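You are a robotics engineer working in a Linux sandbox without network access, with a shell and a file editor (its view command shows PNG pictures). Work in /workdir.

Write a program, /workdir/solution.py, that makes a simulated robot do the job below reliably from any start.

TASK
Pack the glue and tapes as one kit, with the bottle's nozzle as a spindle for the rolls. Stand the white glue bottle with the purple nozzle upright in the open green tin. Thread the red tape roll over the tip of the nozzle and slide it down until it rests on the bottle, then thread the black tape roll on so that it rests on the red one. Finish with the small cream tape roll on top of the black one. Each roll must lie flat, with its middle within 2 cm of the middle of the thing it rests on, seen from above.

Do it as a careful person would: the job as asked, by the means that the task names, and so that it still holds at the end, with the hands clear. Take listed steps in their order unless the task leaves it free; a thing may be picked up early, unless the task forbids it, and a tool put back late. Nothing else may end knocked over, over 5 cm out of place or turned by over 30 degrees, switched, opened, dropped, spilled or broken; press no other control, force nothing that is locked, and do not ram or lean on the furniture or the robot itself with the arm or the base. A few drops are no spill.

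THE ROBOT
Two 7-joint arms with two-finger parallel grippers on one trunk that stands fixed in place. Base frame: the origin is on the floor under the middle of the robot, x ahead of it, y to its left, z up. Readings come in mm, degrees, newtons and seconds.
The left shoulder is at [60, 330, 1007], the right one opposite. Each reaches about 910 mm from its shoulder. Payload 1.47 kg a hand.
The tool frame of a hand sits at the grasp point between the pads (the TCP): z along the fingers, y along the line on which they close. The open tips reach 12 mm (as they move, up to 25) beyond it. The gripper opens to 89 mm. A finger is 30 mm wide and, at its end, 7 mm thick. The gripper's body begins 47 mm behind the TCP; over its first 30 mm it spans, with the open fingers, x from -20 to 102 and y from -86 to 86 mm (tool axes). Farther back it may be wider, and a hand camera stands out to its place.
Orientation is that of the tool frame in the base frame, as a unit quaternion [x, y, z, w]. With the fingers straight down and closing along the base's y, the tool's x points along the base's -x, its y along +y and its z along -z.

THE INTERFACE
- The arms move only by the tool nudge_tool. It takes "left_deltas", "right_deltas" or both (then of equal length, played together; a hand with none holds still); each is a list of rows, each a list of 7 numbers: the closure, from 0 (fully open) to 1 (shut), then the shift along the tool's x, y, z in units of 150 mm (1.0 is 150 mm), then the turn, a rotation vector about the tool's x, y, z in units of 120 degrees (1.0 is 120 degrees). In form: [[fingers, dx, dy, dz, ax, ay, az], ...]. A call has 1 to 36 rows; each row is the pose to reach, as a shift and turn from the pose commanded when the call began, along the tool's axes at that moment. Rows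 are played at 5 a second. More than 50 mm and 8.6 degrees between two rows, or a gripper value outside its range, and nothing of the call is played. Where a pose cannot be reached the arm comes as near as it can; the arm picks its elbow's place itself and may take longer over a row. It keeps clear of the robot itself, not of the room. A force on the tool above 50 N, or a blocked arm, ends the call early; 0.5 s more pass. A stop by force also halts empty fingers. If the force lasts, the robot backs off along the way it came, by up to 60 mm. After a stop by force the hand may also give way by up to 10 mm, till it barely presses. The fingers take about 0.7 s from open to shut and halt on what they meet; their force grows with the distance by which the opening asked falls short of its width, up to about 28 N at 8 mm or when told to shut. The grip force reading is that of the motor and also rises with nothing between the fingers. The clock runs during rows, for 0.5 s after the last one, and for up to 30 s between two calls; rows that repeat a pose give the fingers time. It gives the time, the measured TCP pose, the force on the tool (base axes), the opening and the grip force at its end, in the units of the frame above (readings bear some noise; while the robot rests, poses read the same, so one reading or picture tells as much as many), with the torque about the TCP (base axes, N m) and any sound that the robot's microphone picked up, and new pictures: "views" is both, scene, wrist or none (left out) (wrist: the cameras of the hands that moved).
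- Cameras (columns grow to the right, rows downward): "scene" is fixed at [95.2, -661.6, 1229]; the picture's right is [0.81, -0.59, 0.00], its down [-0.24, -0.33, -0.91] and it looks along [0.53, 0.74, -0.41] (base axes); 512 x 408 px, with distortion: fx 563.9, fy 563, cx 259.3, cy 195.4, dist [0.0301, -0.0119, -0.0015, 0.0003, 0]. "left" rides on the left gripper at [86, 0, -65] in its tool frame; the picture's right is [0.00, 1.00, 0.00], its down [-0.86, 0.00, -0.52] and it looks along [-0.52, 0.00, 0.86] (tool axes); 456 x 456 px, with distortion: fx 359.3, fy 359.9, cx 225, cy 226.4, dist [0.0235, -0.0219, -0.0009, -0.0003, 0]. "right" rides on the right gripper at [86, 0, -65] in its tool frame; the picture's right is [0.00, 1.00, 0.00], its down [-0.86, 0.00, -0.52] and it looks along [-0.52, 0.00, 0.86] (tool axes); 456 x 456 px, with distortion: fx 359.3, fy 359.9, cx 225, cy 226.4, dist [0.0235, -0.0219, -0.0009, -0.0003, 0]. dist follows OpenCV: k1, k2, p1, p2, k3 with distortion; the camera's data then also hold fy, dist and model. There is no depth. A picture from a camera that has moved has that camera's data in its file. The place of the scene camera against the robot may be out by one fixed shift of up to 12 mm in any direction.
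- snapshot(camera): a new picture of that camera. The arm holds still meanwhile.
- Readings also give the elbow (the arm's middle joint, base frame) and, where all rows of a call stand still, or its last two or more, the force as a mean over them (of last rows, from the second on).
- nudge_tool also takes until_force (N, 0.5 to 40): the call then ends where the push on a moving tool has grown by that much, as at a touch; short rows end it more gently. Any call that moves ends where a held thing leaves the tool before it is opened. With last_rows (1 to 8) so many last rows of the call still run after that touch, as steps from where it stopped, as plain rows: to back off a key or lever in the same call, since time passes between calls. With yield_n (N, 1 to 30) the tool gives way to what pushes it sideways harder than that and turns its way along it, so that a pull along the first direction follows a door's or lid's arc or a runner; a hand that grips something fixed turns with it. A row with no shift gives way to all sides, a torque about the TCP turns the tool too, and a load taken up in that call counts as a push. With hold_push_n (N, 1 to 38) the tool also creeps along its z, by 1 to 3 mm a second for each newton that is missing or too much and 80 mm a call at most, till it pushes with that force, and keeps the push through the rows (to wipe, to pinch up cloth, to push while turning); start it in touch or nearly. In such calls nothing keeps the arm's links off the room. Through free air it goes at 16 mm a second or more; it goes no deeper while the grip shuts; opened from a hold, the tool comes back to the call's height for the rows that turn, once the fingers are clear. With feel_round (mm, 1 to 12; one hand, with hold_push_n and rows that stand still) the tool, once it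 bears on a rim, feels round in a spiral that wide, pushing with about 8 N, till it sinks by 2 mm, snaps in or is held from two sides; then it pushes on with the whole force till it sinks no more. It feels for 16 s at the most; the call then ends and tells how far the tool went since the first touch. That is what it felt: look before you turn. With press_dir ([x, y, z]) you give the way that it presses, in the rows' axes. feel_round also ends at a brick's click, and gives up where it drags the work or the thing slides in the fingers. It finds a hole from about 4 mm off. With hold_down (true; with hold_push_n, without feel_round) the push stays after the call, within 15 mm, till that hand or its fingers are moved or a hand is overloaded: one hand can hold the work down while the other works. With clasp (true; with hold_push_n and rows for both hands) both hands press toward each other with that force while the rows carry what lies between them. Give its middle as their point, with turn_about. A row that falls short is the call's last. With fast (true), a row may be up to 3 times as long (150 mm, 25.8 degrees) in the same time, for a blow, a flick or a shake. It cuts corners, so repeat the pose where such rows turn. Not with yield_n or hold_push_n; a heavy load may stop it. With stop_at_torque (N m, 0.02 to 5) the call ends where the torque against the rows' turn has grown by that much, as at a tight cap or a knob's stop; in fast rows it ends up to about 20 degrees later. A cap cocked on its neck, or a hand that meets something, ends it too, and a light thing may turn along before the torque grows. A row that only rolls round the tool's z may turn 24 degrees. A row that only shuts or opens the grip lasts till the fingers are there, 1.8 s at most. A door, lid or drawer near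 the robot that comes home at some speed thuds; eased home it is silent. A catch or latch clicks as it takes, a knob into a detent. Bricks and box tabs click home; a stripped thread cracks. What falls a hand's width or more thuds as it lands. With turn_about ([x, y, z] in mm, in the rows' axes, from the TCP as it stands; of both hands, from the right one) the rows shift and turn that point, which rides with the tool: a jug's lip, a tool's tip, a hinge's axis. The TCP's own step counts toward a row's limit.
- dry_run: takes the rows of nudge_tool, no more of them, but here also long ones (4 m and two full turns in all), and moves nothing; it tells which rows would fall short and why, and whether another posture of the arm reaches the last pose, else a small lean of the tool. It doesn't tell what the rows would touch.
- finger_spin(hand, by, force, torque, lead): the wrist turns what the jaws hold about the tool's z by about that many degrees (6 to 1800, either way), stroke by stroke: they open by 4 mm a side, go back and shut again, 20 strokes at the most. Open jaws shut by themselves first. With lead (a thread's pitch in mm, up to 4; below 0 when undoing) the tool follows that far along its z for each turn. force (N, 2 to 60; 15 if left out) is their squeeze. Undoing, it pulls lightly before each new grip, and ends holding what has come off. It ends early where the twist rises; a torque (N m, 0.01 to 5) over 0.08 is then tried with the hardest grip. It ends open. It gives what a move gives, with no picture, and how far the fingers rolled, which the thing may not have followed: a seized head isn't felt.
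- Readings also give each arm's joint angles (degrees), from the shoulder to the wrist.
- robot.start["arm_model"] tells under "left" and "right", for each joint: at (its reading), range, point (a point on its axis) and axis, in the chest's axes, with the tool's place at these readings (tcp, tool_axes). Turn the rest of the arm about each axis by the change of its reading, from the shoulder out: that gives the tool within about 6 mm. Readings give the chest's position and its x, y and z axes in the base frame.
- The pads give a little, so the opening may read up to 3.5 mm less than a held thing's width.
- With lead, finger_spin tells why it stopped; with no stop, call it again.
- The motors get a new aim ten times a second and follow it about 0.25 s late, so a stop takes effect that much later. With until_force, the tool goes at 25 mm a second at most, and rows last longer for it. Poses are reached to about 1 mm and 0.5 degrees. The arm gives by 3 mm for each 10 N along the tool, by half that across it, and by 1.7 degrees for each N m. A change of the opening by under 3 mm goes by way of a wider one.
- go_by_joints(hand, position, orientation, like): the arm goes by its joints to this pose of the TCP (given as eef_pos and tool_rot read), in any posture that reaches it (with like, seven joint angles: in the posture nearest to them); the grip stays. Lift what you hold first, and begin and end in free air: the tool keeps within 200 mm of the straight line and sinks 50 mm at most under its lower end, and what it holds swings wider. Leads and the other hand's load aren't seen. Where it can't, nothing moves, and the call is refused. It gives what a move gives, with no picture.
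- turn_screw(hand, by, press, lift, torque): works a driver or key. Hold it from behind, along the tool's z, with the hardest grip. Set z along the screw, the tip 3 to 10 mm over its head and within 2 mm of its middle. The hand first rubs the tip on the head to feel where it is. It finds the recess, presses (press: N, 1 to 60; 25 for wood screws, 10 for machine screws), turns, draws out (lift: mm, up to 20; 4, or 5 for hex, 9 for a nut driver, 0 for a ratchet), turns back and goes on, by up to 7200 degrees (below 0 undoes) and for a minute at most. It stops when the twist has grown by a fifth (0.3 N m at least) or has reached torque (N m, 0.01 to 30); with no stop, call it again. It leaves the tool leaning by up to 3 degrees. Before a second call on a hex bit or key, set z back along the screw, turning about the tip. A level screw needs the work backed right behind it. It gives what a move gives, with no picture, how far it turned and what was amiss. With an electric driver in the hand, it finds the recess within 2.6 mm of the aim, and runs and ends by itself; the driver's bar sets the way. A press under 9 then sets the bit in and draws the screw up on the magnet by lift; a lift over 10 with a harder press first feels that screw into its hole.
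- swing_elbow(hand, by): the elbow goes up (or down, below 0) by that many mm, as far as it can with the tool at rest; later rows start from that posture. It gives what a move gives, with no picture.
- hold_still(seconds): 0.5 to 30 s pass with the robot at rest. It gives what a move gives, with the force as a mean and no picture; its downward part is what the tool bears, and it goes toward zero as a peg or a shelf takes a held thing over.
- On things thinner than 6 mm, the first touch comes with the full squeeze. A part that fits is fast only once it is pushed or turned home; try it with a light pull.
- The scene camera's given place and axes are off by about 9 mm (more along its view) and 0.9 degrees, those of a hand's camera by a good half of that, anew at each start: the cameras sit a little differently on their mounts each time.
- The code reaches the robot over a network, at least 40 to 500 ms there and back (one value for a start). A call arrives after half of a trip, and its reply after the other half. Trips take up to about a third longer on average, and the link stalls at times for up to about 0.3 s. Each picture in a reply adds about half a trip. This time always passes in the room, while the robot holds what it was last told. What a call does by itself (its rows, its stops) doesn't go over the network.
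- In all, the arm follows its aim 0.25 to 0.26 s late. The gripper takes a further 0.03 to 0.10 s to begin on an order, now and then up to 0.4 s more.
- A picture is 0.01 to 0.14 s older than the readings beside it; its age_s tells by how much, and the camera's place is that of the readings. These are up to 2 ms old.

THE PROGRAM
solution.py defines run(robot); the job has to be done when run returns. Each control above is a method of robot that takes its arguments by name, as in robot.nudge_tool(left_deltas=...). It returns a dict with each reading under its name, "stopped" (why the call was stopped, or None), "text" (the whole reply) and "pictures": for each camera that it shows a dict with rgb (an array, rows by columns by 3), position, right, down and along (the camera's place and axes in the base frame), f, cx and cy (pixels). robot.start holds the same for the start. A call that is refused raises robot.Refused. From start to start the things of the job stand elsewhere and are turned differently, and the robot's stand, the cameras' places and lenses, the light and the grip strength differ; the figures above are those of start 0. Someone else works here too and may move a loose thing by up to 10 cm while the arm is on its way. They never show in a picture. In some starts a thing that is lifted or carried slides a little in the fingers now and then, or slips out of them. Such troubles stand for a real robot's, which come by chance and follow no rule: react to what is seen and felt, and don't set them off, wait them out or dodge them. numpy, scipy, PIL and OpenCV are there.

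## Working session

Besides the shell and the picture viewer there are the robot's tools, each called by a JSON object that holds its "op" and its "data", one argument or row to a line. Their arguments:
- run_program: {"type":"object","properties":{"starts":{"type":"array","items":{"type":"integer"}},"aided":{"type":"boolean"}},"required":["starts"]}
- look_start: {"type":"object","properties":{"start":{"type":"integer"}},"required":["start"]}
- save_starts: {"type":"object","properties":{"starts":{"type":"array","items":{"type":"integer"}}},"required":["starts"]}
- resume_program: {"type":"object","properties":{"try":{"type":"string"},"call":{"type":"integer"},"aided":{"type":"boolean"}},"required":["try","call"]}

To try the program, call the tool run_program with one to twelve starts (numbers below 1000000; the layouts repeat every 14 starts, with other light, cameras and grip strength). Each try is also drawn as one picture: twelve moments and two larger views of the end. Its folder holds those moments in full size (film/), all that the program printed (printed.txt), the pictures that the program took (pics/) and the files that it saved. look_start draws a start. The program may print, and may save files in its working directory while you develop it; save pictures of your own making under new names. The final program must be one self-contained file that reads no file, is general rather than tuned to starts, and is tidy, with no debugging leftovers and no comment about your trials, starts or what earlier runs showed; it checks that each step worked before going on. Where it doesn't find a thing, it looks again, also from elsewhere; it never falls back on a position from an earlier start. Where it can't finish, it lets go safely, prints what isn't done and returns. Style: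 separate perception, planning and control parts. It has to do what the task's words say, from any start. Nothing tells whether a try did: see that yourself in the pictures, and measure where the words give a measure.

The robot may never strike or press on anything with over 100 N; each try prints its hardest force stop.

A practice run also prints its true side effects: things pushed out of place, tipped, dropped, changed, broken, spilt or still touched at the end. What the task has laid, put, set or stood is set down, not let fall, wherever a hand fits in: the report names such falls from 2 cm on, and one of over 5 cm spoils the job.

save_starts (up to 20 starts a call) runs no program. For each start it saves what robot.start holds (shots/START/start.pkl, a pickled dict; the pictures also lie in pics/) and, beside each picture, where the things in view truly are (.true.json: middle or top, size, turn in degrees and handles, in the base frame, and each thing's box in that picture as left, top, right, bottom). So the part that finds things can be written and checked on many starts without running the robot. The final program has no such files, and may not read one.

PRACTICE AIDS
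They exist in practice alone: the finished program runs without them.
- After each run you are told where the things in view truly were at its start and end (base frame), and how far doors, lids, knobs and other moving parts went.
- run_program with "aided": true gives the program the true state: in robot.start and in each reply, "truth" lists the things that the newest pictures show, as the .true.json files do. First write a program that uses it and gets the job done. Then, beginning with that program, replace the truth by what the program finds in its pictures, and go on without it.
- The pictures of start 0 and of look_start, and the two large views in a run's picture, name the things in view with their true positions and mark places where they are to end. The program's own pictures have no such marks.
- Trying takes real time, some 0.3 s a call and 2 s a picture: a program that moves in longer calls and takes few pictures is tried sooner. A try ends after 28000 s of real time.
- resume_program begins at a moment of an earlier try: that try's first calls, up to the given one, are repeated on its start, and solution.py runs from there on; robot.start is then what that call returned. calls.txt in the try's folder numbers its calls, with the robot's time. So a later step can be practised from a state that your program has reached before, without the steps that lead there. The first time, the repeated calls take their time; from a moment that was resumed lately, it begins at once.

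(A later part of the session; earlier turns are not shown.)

```bash
cd /workdir && sed -n 1,300p src/e_job.py
```

```text
# ======================================================================================
# The job
# ======================================================================================

STEPS = ("bottle", "red", "black", "cream")
TITLES = {"bottle": "standing the glue bottle in the tin",
          "red": "threading the red roll onto the bottle",
          "black": "threading the black roll onto the red one",
          "cream": "laying the cream roll on the black one"}
TOUCH_FORCE = 2.0
MOST_SETBACKS = 15


class Scout:
    """Keeps track of where the things are, with the hand cameras."""

    def __init__(self, arms):
        self.arms = arms
        self.mounts = dict.fromkeys(HANDS)
        self.bench = BENCH_HEIGHT
        self.tin = None
        self.loose = {}                 # the last sighting of each thing that is not packed yet
        self.spots = []                 # places on the bench from which things were taken
        self.packed = []
        self.spindle = None             # x and y of the bottle, once it stands in the tin

    # --- what is known ---

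    def seat(self, name):
        """The height at which a thing comes to rest in the kit."""
        heights = [SEAT_HEIGHT] + [ROLLS[roll].height for roll in STEPS[1:]]
        return self.bench + TIN_FLOOR + sum(heights[:STEPS.index(name)])

    def resting_height(self, name, point):
        """The height of a thing's sighted feature if it stands on the bench or in the tin there."""
        in_tin = self.tin is not None and self.tin.distance(point) < 0
        return self.bench + TIN_FLOOR * in_tin + feature_height(name)

    def stands(self, name):
        """Whether a loose thing stands upright on the bench or on the floor of the tin."""
        seen = self.loose[name]
        return lean_of(seen.axis) < 8 and abs(seen.point[2] - self.resting_height(name, seen.point)) < 7

    def surroundings(self, without):
        posts = [(*seen.point[:2], ROLLS[name].radius, seen.point[2])
                 for name, seen in self.loose.items() if name not in (without, "bottle")]
        if self.packed:
            shoulder = self.seat("red") + sum(ROLLS[name].height for name in self.packed[1:])
            posts += [(*self.spindle, ROLLS["red"].radius, shoulder),
                      (*self.spindle, CAP_RADIUS, self.seat("bottle") + BOTTLE_HEIGHT)]
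        return Surroundings(self.bench, self.tin, posts)

    def free_spots(self):
        """Places that are surely on the bench: where things stood, then between the things."""
        known = [np.r_[place[:2], self.bench] for place in
                 (*self.spots[:len(STEPS)], *(seen.point for seen in self.loose.values()), self.tin.centre)]
        between = [(a + b) / 2 for a, b in combinations(known, 2)]
        return [spot for spot in self.spots[::-1] + between if self.tin.distance(spot) > 35]

    # --- taking in pictures ---

    def view(self, arm):
        return View(arm.picture(), self.mounts[arm.hand])

    def note_tin(self, view):
        """Remember the tin if a view shows it; what stands in it moves along."""
        tin = find_tin(view, self.bench)
        if tin and self.packed and gap(tin.centre, self.tin.centre) > 15:
            self.spindle = tin.centre
        self.tin = tin or self.tin
        return tin

    def note(self, view):
        """Remember the tin and the loose things that a view shows standing; gives the latter."""
        self.note_tin(view)
        found = {}
        for name in STEPS[len(self.packed):]:
            seen = find(view, name, self.bench)
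            if seen:
                point = view.at_height(seen.point, self.resting_height(name, seen.point))
                found[name] = Sighting(point, UP, seen.support)
        self.loose.update(found)
        return found

    def watch(self, arm, name):
        """Where a loose thing is now; if it has moved, where it comes to rest. None if unseen."""
        for _ in range(8):
            last = self.loose[name]
            seen = self.note(self.view(arm)).get(name)
            if seen is None or gap(seen.point, last.point) < 3:
                return seen
        return None

    # --- moving the cameras ---

    def travel(self, arm, pose):
        """Lift a hand and bring it to a pose, or as high above that as it travels."""
        def high(pose):
            pose = pose.at_height(max(pose.position[2], self.bench + TRAVEL_HEIGHT))
            return arm.kinematics.within_reach(pose) or pose

        arm.rise(self.bench + CLEAR_HEIGHT)
        if arm.pose.position[2] < self.bench + TRAVEL_HEIGHT - 5:
            arm.move(high(arm.pose))
        arm.travel(high(pose))

    def park(self, arm):
        place = Pose(np.array([430.0, arm.kinematics.side * 400, self.bench + SURVEY_HEIGHT]), tool_axes(0, 20))
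        if np.linalg.norm(arm.pose.position - place.position) > 20:
            self.travel(arm, place)

    def take_turn(self, hand):
        """Park the other hand and lift this one clear of the things; gives its arm."""
        for other in self.arms.values():
            if other.hand != hand:
                self.park(other)
        self.arms[hand].rise(self.bench + CLEAR_HEIGHT)
        return self.arms[hand]

    def survey(self, first="left"):
        """Views of the bench from one high place after another."""
        for x, y, heading, tilt in SURVEY_SPOTS:
            for hand in sorted(HANDS, key=lambda hand: hand != first):
                arm = self.take_turn(hand)
                side = arm.kinematics.side
                place = np.array([x, side * y, self.bench + SURVEY_HEIGHT])
                self.travel(arm, Pose(place, tool_axes(side * heading, tilt)))
                yield self.view(arm)

    def look_round(self, target, viewpoints, hand=None):
        """Views of a target from those of the viewpoints that a hand reaches."""
        arm = self.take_turn(hand or ("left" if target[1] > 0 else "right"))
        for height, *angles in viewpoints:
            pose = viewpoint(arm.kinematics, target, self.bench + height, *angles)
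            if pose is None:
                continue
            if gap(arm.pose.position, target) > 300 or arm.pose.angle_to(pose) > 100:
                self.travel(arm, pose)
            if arm.move(pose, look=True):
                yield self.view(arm)

    # --- finding and measuring ---

    def take_stock(self):
        """Find the tin and the things, and measure the cameras' mounts on a roll."""
        for view in self.survey():
            self.note(view)
            if self.tin and len(self.loose) == len(STEPS):
                break
        if self.tin is None or not self.loose.keys() & ROLLS.keys():
            raise Failure("the tin or the rolls are nowhere to be seen")
        for hand in HANDS:
            for _ in range(3):
                if self.calibrate(hand):
                    break

    def calibrate(self, hand):
        """Measure a camera's mount by looking at the nearest roll from several sides."""
        home = (580.0, self.arms[hand].kinematics.side * 200)
        target = min((self.loose[name].point for name in ROLLS if name in self.loose), key=lambda p: gap(p, home))
        records = []
        for view in self.look_round(target, CALIBRATION_VIEWS, hand):
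            found = self.note(view)
            records += [(view, name, seen.point) for name, seen in found.items()
                        if name in ROLLS and seen.support > 0.8]
        if len(records) < 4:
            return False
        mount, bench, misfits = calibrate(records, self.bench)
        if misfits.max() > 1.0:
            return False
        self.mounts[hand], self.bench = mount, bench
        view.remount(mount)
        self.note(view)
        return True

    def inspect(self, name, target):
        """Look at a place from all sides for a thing that may lie any way; tells if it is there."""
        self.loose.pop(name, None)
        sightings = []
        for view in self.look_round(target, ORBIT_VIEWS):
            self.note(view)
            sightings += [(view, seen) for seen in poses_of(view, name)]
        seen = agreed_pose(sightings)
        note("inspect", name, len(sightings), seen)  # DEV
        if seen:
            self.loose[name] = seen
        return name in self.loose

    def seek(self, name, hand):
        """Find a thing wherever and however it lies, beginning with this hand."""
        on_nozzle = self.packed and self.in_place(name, hand)
        if on_nozzle:
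            self.loose[name] = on_nozzle
            return
        for view in self.survey(hand):
            if name in self.note(view):
                return
            hint = max(poses_of(view, name), key=lambda seen: seen.support, default=None)
            if hint and self.inspect(name, hint.point):
                return
        for spot in (np.r_[self.tin.centre, self.bench], *self.free_spots()[:8]):
            if self.inspect(name, spot + 30 * UP):
                return
        raise Failure("it is nowhere to be seen")

    def in_place(self, name, hand):
        """Look whether a thing rests in its place in the kit; if so, gives its sighting."""
        top = np.r_[self.spindle, self.seat("bottle") + CAP_TOP]
        height = self.seat(name) + feature_height(name)
        for view in self.look_round(top, REVIEW_VIEWS, hand):
            self.note_tin(view)
            seen = find(view, name, self.seat(name), give=10.0)
            if seen:
                point = view.at_height(seen.point, height)
                note("review", name, round(gap(point, self.spindle), 1), round(seen.point[2] - height, 1), round(lean_of(seen.axis), 1), round(seen.support, 2))  # DEV
                if name == "bottle":
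                    self.spindle = point[:2]
                if self.tin.distance(point) < -15 and gap(point, self.spindle) < 12 and lean_of(seen.axis) < 10:
                    return Sighting(point, seen.axis, seen.support)
        return None


class Hold:
    """A thing in a hand, with its sighted feature and its axis in the tool's frame."""

    def __init__(self, name, arm, grasp, sighting):
        self.name, self.arm, self.grasp = name, arm, grasp
        self.width = arm.width()
        self.note(sighting)

    def note(self, sighting):
        tool = self.arm.measured()
        self.point, self.axis = tool.to_tool(sighting.point), sighting.axis @ tool.axes

    def foot(self):
        """Where the middle of the thing's underside is now."""
        return self.arm.measured().to_base(self.point - self.axis * feature_height(self.name))

    def pose(self, foot, heading):
        """The tool's pose that holds the thing upright with its underside's middle at foot."""
        axes = tool_axes(heading, self.grasp.tilt)
        axes = turn_onto(axes @ self.axis, UP) @ axes
        return Pose(foot + UP * feature_height(self.name) - axes @ self.point, axes)

    def lost(self):
        return self.arm.width() < 0.6 * self.width

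    def move(self, target, speed, look=False, touch=None):
        """Move the hand and make sure that the thing is still in it; tells whether it arrived."""
        arrived = self.arm.move(target, speed, look, touch)
        if self.lost():
            raise Setback("it slipped out of the fingers")
        return arrived

    def update(self, view):
        """Measure anew how the thing sits in the fingers."""
        tool = self.arm.measured()
        point, axis = tool.to_base(self.point), tool.axes @ self.axis
        seen = refind_cap(view, point, axis) if self.name == "bottle" else refind_roll(view, self.name, point, axis)
        if seen and np.linalg.norm(seen.point - point) < 25:
            if lean_between(seen.axis, axis) > 3 or np.linalg.norm(seen.point - point) > 3: note("hold changed", self.name, (seen.point - point).round(1), round(lean_between(seen.axis, axis), 1), round(seen.support, 2))  # DEV
            self.note(seen)
        else: print("hold unseen", self.name)  # DEV


class Job:
    """Packs the things one after another, and mends what goes wrong on the way."""

    def __init__(self, robot):
        self.arms = {hand: Arm(robot, hand) for hand in HANDS}
        self.scout = Scout(self.arms)
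        self.hand = "left"              # the one that worked last
        self.hold = None
        self.failed = []                # grasps that came to nothing in the current step

    def run(self):
        scout = self.scout
        scout.take_stock()
        setbacks = 0
        while len(scout.packed) < len(STEPS):
            name = STEPS[len(scout.packed)]
            try:
                self.pack(name)
            except Setback as setback:
                print(f"While {TITLES[name]}: {setback}.")
                setbacks += 1
                if setbacks == MOST_SETBACKS:
                    raise Failure("too much went wrong") from setback
                self.start_over(name)

    def pack(self, name):
        self.pick(name)
        if name == "bottle":
            self.stand()
        else:
            self.thread()
        if not self.scout.in_place(name, self.hand):
            raise Setback("it is not seen in its place")
```

```bash
cd /workdir && sed -n 300,560p src/e_job.py; cat dev/wrap.py
```

```text
            raise Setback("it is not seen in its place")
        self.scout.packed.append(name)
        self.failed = []

    # --- picking up ---

    def pick(self, name):
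        scout = self.scout
        if name not in scout.loose:
            scout.seek(name, self.hand)
        if not scout.stands(name):
            self.set_upright(name)
        for _ in range(4):
            middle = scout.tin.centre if name == "bottle" else scout.spindle
            goals = [np.r_[middle, height] for height in (scout.seat(name), self.carry_height(name))]
            grasp = self.plan(name, goals)
            if self.approach(name, grasp):
                return self.grip(name, grasp)
        raise Setback("the fingers do not get round it")

    def carry_height(self, name):
        """The height at which a thing's underside passes over the tin or the nozzle."""
        return self.scout.bench + (TIN_HEIGHT + 20 if name == "bottle" else CARRY_HEIGHT)

    def plan(self, name, goals):
        scout = self.scout
        chains = {hand: arm.kinematics for hand, arm in self.arms.items()}
        grasp = plan_grasp(chains, name, scout.loose[name], goals, scout.surroundings(name), self.failed)
        note("plan", name, grasp)  # DEV
        if grasp is None:
            raise Setback("no hand can get at it")
        return grasp

    def hover(self, grasp, pose):
        """Bring the open hand high above a pose; gives its arm."""
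        self.hand = grasp.hand
        arm = self.scout.take_turn(grasp.hand)
        arm.set_opening(grasp.opening)
        self.scout.travel(arm, pose)
        return arm

    def come_near(self, arm, pose):
        """Go down until the fingers are a little above a pose."""
        if gap(arm.pose.position, pose.position) > 15:
            arm.go(pose.at_height(self.scout.bench + CLEAR_HEIGHT))
        arm.go(pose.raised(60.0), look=True)

    def feel_down(self, arm, pose):
        """Go down to a pose, stopping at a touch; tells whether the fingers got deep enough."""
        if not arm.move(pose, speed=25.0, look=True, touch=3.0):
            arm.go(arm.pose.raised(2.0), look=True)
        return arm.pose.position[2] < pose.position[2] + 6

    def approach(self, name, grasp):
        """Bring the open fingers down round a standing thing, looking on the way.
        Tells whether they are round it."""
        scout = self.scout
        planned = scout.loose[name]
        arm = self.hover(grasp, grasp.pose(name, planned))
        seen = scout.watch(arm, name)
        if seen is None:
            raise Setback("it is no longer where it was")
        if gap(seen.point, planned.point) > 10:
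            return False
        self.come_near(arm, grasp.pose(name, seen))
        seen = scout.watch(arm, name)
        if seen is None or gap(seen.point, planned.point) > 10:
            return False
        deep = self.feel_down(arm, grasp.pose(name, seen))
        last = scout.note(scout.view(arm)).get(name)
        if last is None or gap(last.point, seen.point) > 4:
            return False
        if not deep:
            self.failed.append(grasp)
        return deep

    def grip(self, name, grasp):
        """Close the fingers on a thing, lift it and see how it sits."""
        scout, arm = self.scout, self.arms[grasp.hand]
        arm.set_opening(0.0)
        stood = scout.stands(name)
        if not (grasp.width - 4 if stood else 0.55 * grasp.width) < arm.width() < grasp.width + 4:
            self.failed.append(grasp)
            arm.set_opening(grasp.opening, steps=4)
            raise Setback("the fingers did not close on it properly")
        seen = scout.loose.pop(name)
        if stood:
            scout.spots.append(np.r_[seen.point[:2], scout.bench])
        self.hold = Hold(name, arm, grasp, seen)
        self.hold.move(arm.pose.raised(TIN_HEIGHT + 20), 80.0, look=True)
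        self.hold.update(scout.view(arm))

    def set_upright(self, name):
        """Take a thing that lies askew or on top of something, and stand it on the bench."""
        scout = self.scout
        goal = min(scout.free_spots(), key=lambda spot: gap(spot, (700.0, 0.0)))
        grasp = self.plan(name, [goal])
        pose = grasp.pose(name, scout.loose[name])
        arm = self.hover(grasp, pose)
        self.come_near(arm, pose)
        if not self.feel_down(arm, pose):
            self.failed.append(grasp)
            raise Setback("the fingers do not get round it")
        self.grip(name, grasp)
        self.put_aside()
        self.failed = []

    # --- putting in place ---

    def carry(self, foot, short):
        """Bring the held thing's underside so far short of a point; gives the view from there."""
        hold, arm = self.hold, self.hold.arm
        heading = arm.kinematics.bearing(foot)
        pose = hold.pose(foot - short * flat(heading), heading)
        if arm.pose.position[2] < pose.position[2] - 8:
            hold.move(arm.pose.at_height(pose.position[2]), 120.0)
        if not hold.move(pose, 130.0, look=True):
            raise Setback("the hand could not get there")
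        view = self.scout.view(arm)
        hold.update(view)
        return view

    def aim(self, place, short, locate):
        """Carry the held thing up to a place and find that with locate(view), from higher
        up if need be; follow it if it has moved. Gives the place."""
        for _ in range(6):
            for back, up in ((0, 0), (30, 90), (110, 110)):
                seen = locate(self.carry(place + UP * up, short + back))
                if seen is not None:
                    break
            else:
                raise Setback("the place for it is not to be seen")
            moved, place = gap(seen, place), np.r_[seen[:2], place[2]]
            if moved < 6:
                if up > 0:
                    self.carry(place, short)
                return place
        raise Setback("the place for it does not keep still")

    def lower(self, foot, heading, speed, look=False):
        """Lower the held thing's underside to a point; tells whether it got there untouched."""
        return self.hold.move(self.hold.pose(foot, heading), speed, look, TOUCH_FORCE)

    def touch_down(self, foot, heading, look=False):
        """Lower the held thing slowly until it touches; tells whether it then rests at foot."""
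        touched = not self.lower(foot - 12 * UP, heading, 10.0, look)
        note("touch", self.hold.name, touched, round(self.hold.foot()[2] - foot[2], 1))  # DEV
        return touched and abs(self.hold.foot()[2] - foot[2]) < 8

    def release(self):
        arm = self.hold.arm
        self.hold = None
        arm.set_opening(min(arm.width() + 22, OPEN_WIDTH), steps=4)
        arm.rise(arm.pose.position[2] + 70, speed=60.0)

    def stand(self):
        """Stand the held bottle in the middle of the tin."""
        scout, hold = self.scout, self.hold

        def locate(view):
            tin = scout.note_tin(view)
            return tin and tin.centre

        place = self.aim(np.r_[scout.tin.centre, self.carry_height("bottle")], 0.0, locate)
        foot, heading = np.r_[place[:2], scout.seat("bottle")], hold.arm.kinematics.bearing(place)
        if not (self.lower(foot + 12 * UP, heading, 25.0) and self.touch_down(foot, heading)):
            raise Setback("it did not come down on the floor of the tin")
        scout.spindle = hold.foot()[:2]
        self.release()

    def thread(self):
        """Slide the held roll down the nozzle until it rests."""
        scout, hold, arm = self.scout, self.hold, self.hold.arm
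        seat, floor = scout.seat(hold.name), scout.seat("bottle")

        def locate(view):
            scout.note_tin(view)
            if hold.name == "cream":    # the black roll hides the cap by now
                ring = find_roll(view, "black", scout.seat("black"), give=5.0)
                return ring and view.at_height(ring.point, seat)
            cap = find_cap(view, floor)
            return cap and view.at_height(cap.point, floor + CAP_TOP)

        for offset in (np.zeros(3), np.zeros(3), *(2.5 * spokes(UP, 5))):
            place = self.aim(np.r_[scout.spindle, self.carry_height(hold.name)],
                             55 + 0.6 * max(0, hold.grasp.tilt - 25), locate)
            scout.spindle = place[:2]
            heading = arm.kinematics.bearing(place)
            hold.move(hold.pose(place, heading), 60.0)
            ready = np.r_[place[:2], max(floor + CAP_TOP + 5, seat + 6)] + offset
            if self.lower(ready, heading, 25.0, look=True):
                hold.update(scout.view(arm))
                ready[:2] -= (arm.measured().position - arm.pose.position)[:2]
                nozzle = np.r_[place[:2], min(seat + ROLLS[hold.name].height, floor + BOTTLE_HEIGHT - 3)]
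                if (self.lower(ready, heading, 10.0) and self.touch_down(np.r_[ready[:2], seat], heading, look=True)
                        and nozzle_at(scout.view(arm), nozzle)):
                    return self.release()
            print("thread retry", hold.name, round(hold.foot()[2] - seat, 1))  # DEV
            hold.move(arm.pose.at_height(hold.pose(place, heading).position[2]), 40.0)
        raise Setback("it does not go onto the nozzle")

    # --- giving way ---

    def put_aside(self):
        """Set the held thing down upright on a free spot of the bench."""
        scout, hold, arm = self.scout, self.hold, self.hold.arm
        places = plan_set_down(arm.kinematics, hold, scout.free_spots(), scout.surroundings(hold.name))
        note("aside", [(s.round(), round(h)) for s, h in places[:3]])  # DEV
        for spot, heading in places[:4]:
            scout.travel(arm, hold.pose(spot, heading))
            hold.move(hold.pose(spot + 60 * UP, heading), 100.0, look=True)
            hold.update(scout.view(arm))
            hold.move(hold.pose(spot + 50 * UP, heading), 40.0)
            if self.lower(spot + 12 * UP, heading, 25.0) and self.touch_down(spot, heading):
                scout.loose[hold.name] = Sighting(spot + UP * feature_height(hold.name), UP, 1.0)
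                return self.release()
        raise Setback("there is no free spot for it")

    def let_go(self):
        """Leave the hands empty; whatever is still held is set down, not dropped."""
        for _ in range(3):
            if self.hold and self.hold.lost():
                self.hold.arm.set_opening(OPEN_WIDTH)
                self.hold = None
            if self.hold:
                with suppress(Setback):
                    self.put_aside()

    def start_over(self, name):
        """Empty the hands and look at the thing anew; if the trouble was at the kit,
        see how much of that still stands."""
        scout = self.scout
        at_kit = self.hold is not None and not self.hold.lost()
        self.let_go()
        if self.hold:
            raise Failure("what the hand holds cannot be set down")
        while at_kit and scout.packed and not scout.in_place(scout.packed[-1], self.hand):
            scout.packed.pop()
        if name in scout.loose:
            scout.inspect(name, scout.loose[name].point)

    def finish(self):
        """Leave the hands empty and clear of the work."""
        self.let_go()
        for arm in self.arms.values():
            with suppress(Setback):
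                self.scout.park(arm)


def run(robot):
    job = Job(robot)
    try:
        job.run()
    except (Setback, Failure) as trouble:
        print(f"Gave up: {trouble}.")
    job.finish()
    for name in STEPS[len(job.scout.packed):]:
        print(f"Not done: {TITLES[name]}.")



# ---------------- development recorder (not part of the solution) ----------------
import pickle as _pk, traceback as _tb, builtins as _bi
_run = run
_trace = open('trace.txt', 'w')
def print(*a):
    _bi.print(*a); _bi.print('>>>', *a, file=_trace, flush=True)
def note(*a):
    _bi.print('...', *a, file=_trace, flush=True)
class _Rec:
    def __init__(s, r):
        s.r = r; s.start = r.start; s.Refused = r.Refused; s.log = []; s.n = 0; s.last = dict(r.start); s.prev = None
    def __getattr__(s, name):
        f = getattr(s.r, name)
        def call(**k):
            s.n += 1
            try: o = f(**k)
            except s.Refused as e:
                note(f'#{s.n} {name} REFUSED {e}'); raise
            s.last.update(o)
            h = k.get('hand') or k.get('camera') or ('left' if 'left_deltas' in k else 'right')
            if h not in ('left', 'right'): h = 'left'
            L = s.last
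            fr = [x.name for x in _tb.extract_stack()[-7:-1] if x.name not in ('_play', '<genexpr>', 'run', 'move', 'go')]
            line = f"#{s.n} {'/'.join(fr[-3:])} {h[0]} t{L['time_s']} {[round(v) for v in L[h+'_eef_pos']]} w{L[h+'_gripper_width']} Fz{L[h+'_force'][2]}"
            if o.get('stopped'): line += ' STOP ' + o['stopped'][:70]
            line += ''.join(' ' + kk[:20] + ':' + str(v)[:100] for kk, v in o.items() if 'reach' in kk or 'sound' in kk or 'hear' in kk)
            if o.get('pictures'): line += ' pic'
            s.log.append(dict(L, n=s.n, call=name, hand=h, stack=fr, pictures=o.get('pictures') or {}, truth=o.get('truth'), text=o.get('text')))
            t = [x for x in o.get('truth') or [] if 'centre' in x and x['name'] in ('glue bottle', 'insulating tape', 'paper tape roll', 'battery tin')]
            t = ' | '.join(f"{x['name'][:3]} {[round(v) for v in x['centre']]} t{x.get('tilt')}" for x in t)
            if t and t != s.prev: line += '\n      T ' + t; s.prev = t
            _bi.print(line, file=_trace, flush=True)
            return o
        return call
def run(robot):
    r = _Rec(robot)
    try: _run(r)
    finally:
        _pk.dump(r.log, open('log.pkl', 'wb')); _trace.flush()
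```

```bash
cd /workdir && diff -rq src src_v2; for f in src/*.py; do awk -v f=$f 'length>100 && !/# DEV$/ {print f":"NR": "length}' $f; done | wc -l; for f in src/*.py; do awk -v f=$f 'length>100 && !/# DEV$/ {print f":"NR": "$0}' $f; done
```

```text
51
src/b_perception.py:45:         self.doubt = 14.0 if mount is None else 6.0         # how far heights may be out from close by
src/b_perception.py:89:         xs, ys = (np.arange(np.clip(seen.min(), low, high - 60), np.clip(seen.max(), low + 60, high) + 60, step)
src/b_perception.py:139:         guess = least_squares(lambda x: np.r_[tamed(misfit(x), scale), 0.4 * x[3:] / np.radians(give)],
src/b_perception.py:164:         profiles = view.sample(paleness(view, name), point + lines[:, None] * (radius + offsets)[:, None])
src/b_perception.py:166:         edge = point + lines * (radius + np.interp(index, np.arange(len(offsets)), offsets))[:, None]
src/b_perception.py:177:         rays, radii, numbers = ring_edges(view, name, point, swung(axis, swing), max(span, 2.5 * pixel))
src/b_perception.py:226:     bands = ((kind.hole, kind.ring), (kind.ring + 2.5, kind.ring + 7), (kind.hole - 7, kind.hole - 2))
src/b_perception.py:233:         if (sighting and abs(sighting.point[2] - height) < view.doubt + 0.03 * view.range_to(sighting.point)
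src/b_perception.py:243:         contours, _ = cv2.findContours((image > level).astype(np.uint8), cv2.RETR_LIST, cv2.CHAIN_APPROX_NONE)
src/b_perception.py:249:             radii, axes = np.array(size) / 2, np.column_stack([flat(angle)[:2], flat(angle + 90)[:2]])
src/b_perception.py:256:                 yield middle, radii[1] / view.focal, [unit(side * aside - squash * middle) for side in (1, -1)]
src/b_perception.py:298:     """Lines of sight to the purple's edge within span (pixels) of the cap's outline in this pose."""
src/b_perception.py:299:     rings = [view.project(point + axis * (height - CAP_TOP) + radius * spokes(axis)) for height, radius in CAP_PROFILE]
src/b_perception.py:318:     return lambda x: cap_distance(view.origin, rays, x[:3], swung(axis, x[3:])) * view.focal / view.range_to(x[:3])
src/b_perception.py:335:     """For each purple patch in full view: its area, and lines of sight to its middle and outline."""
src/b_perception.py:336:     for patch in blobs(cv2.morphologyEx(purple.astype(np.uint8), cv2.MORPH_OPEN, np.ones((3, 3))), 60):
src/b_perception.py:418:         return list({view: other for view, other in sorted(sightings, key=lambda pair: pair[1].support)
src/b_perception.py:419:                      if np.linalg.norm(other.point - one.point) < 25 and lean_between(other.axis, one.axis) < 20}.items())
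src/b_perception.py:421:     def crossing(run):                  # each view is trusted across its line of sight, hardly along it
src/b_perception.py:425:         return np.linalg.solve(sum(weights), sum(weight @ point for weight, point in zip(weights, points)))
src/b_perception.py:427:     group = max((agreeing(one) for _, one in sightings), key=lambda group: sum(seen.support for _, seen in group), default=[])
src/b_perception.py:430:     return Sighting(crossing(0.0), unit(crossing(25.0) - crossing(0.0)), min(seen.support for _, seen in group))
src/b_perception.py:467:         hits = np.stack([view.at_height(view.origin + rays, bench + z) for z in np.linspace(2, TIN_HEIGHT, 7)])
src/b_perception.py:470:             return np.r_[Tin(x[:2], x[2]).distance(hits).min(axis=0) - 4 * np.tanh(x[3] / 4), 0.3 * x[3]]
src/b_perception.py:476:         sides = sum(np.sum(outward @ flat(tin.yaw + turn)[:2] > 0.97 * np.linalg.norm(outward, axis=1)) >= 6
src/b_perception.py:481:         if view.inside(view.project(middle), 70) and np.mean(inside > 0.5) > 0.3 and sides >= 3 and on_edge.mean() > 0.65 and np.mean(fit.fun > 6) < 0.05:
src/c_planning.py:13: ORBIT_VIEWS = ((215, 0, 45, 0, 20), (215, 60, 42, 0, 20), (215, 60, 10, 0, -12), (215, 0, 10, 0, -12),
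src/c_planning.py:94:         return pose, np.vstack([np.cross(axes, pose.position - np.array(points)).T / 300, np.transpose(axes)])
src/c_planning.py:110:             step = weights * (jacobian.T @ np.linalg.solve(jacobian @ jacobian.T + 0.002 * np.eye(6), error))
src/c_planning.py:119:         return max(0, 60 - joints[3]) / 20 + max(0, 20 - joints[5]) / 20 + max(0, abs(joints[4]) - 45) / 45
src/c_planning.py:138:     ticks = [np.linspace(low, high, int(np.ceil(abs(high - low) / step)) + 1) for low, high in (xs, ys, zs)]
src/c_planning.py:229:                 yield (max(0, 14 - clear) / 4 + swing / 45 + abs(tilt - 25) / 25 + (22 - spare) / 12 + rank
src/c_planning.py:230:                        + 8 * abs(pose.axes[2, 1]) + max(0, -arm.side * sighting.point[1]) / 100), grasp
src/c_planning.py:250:             goal_strain[key] = max(arm.strain(grasp.upright_pose(goal, arm.bearing(goal))) for goal in goals)
src/c_planning.py:270:                 strain = arm.strain(pose) + arm.strain(pose.at_height(surroundings.bench + TRAVEL_HEIGHT))
src/c_planning.py:272:                     options.append((strain / 2 + abs(swing) / 45 + max(0, 30 - clear) / 8 + rank / 3, spot, heading))
src/d_control.py:50:                  *(Rotation.from_matrix(self.pose.axes.T @ pose.axes).as_rotvec(degrees=True) / ROW_TURN)]
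src/d_control.py:61:         count = int(max(1, np.linalg.norm(shift) / (speed * ROW_TIME), np.degrees(np.linalg.norm(turn)) / 5.0) + 0.99)
src/d_control.py:65:         poses = [Pose(start.position + share * shift, start.axes @ Rotation.from_rotvec(share * turn).as_matrix())
src/d_control.py:74:             raise Setback(f"the {self.hand} hand did not arrive ({self.readings['stopped'] or 'out of reach'})")
src/e_job.py:44:         return lean_of(seen.axis) < 8 and abs(seen.point[2] - self.resting_height(name, seen.point)) < 7
src/e_job.py:58:                  (*self.spots[:len(STEPS)], *(seen.point for seen in self.loose.values()), self.tin.centre)]
src/e_job.py:110:         place = Pose(np.array([430.0, arm.kinematics.side * 400, self.bench + SURVEY_HEIGHT]), tool_axes(0, 20))
src/e_job.py:162:         target = min((self.loose[name].point for name in ROLLS if name in self.loose), key=lambda p: gap(p, home))
src/e_job.py:220:                 if self.tin.distance(point) < -15 and gap(point, self.spindle) < 12 and lean_of(seen.axis) < 10:
src/e_job.py:261:         seen = refind_cap(view, point, axis) if self.name == "bottle" else refind_roll(view, self.name, point, axis)
src/e_job.py:314:             goals = [np.r_[middle, height] for height in (scout.seat(name), self.carry_height(name))]
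src/e_job.py:327:         grasp = plan_grasp(chains, name, scout.loose[name], goals, scout.surroundings(name), self.failed)
src/e_job.py:493:                 nozzle = np.r_[place[:2], min(seat + ROLLS[hold.name].height, floor + BOTTLE_HEIGHT - 3)]
src/e_job.py:494:                 if (self.lower(ready, heading, 10.0) and self.touch_down(np.r_[ready[:2], seat], heading, look=True)
src/e_job.py:506:         places = plan_set_down(arm.kinematics, hold, scout.free_spots(), scout.surroundings(hold.name))
```

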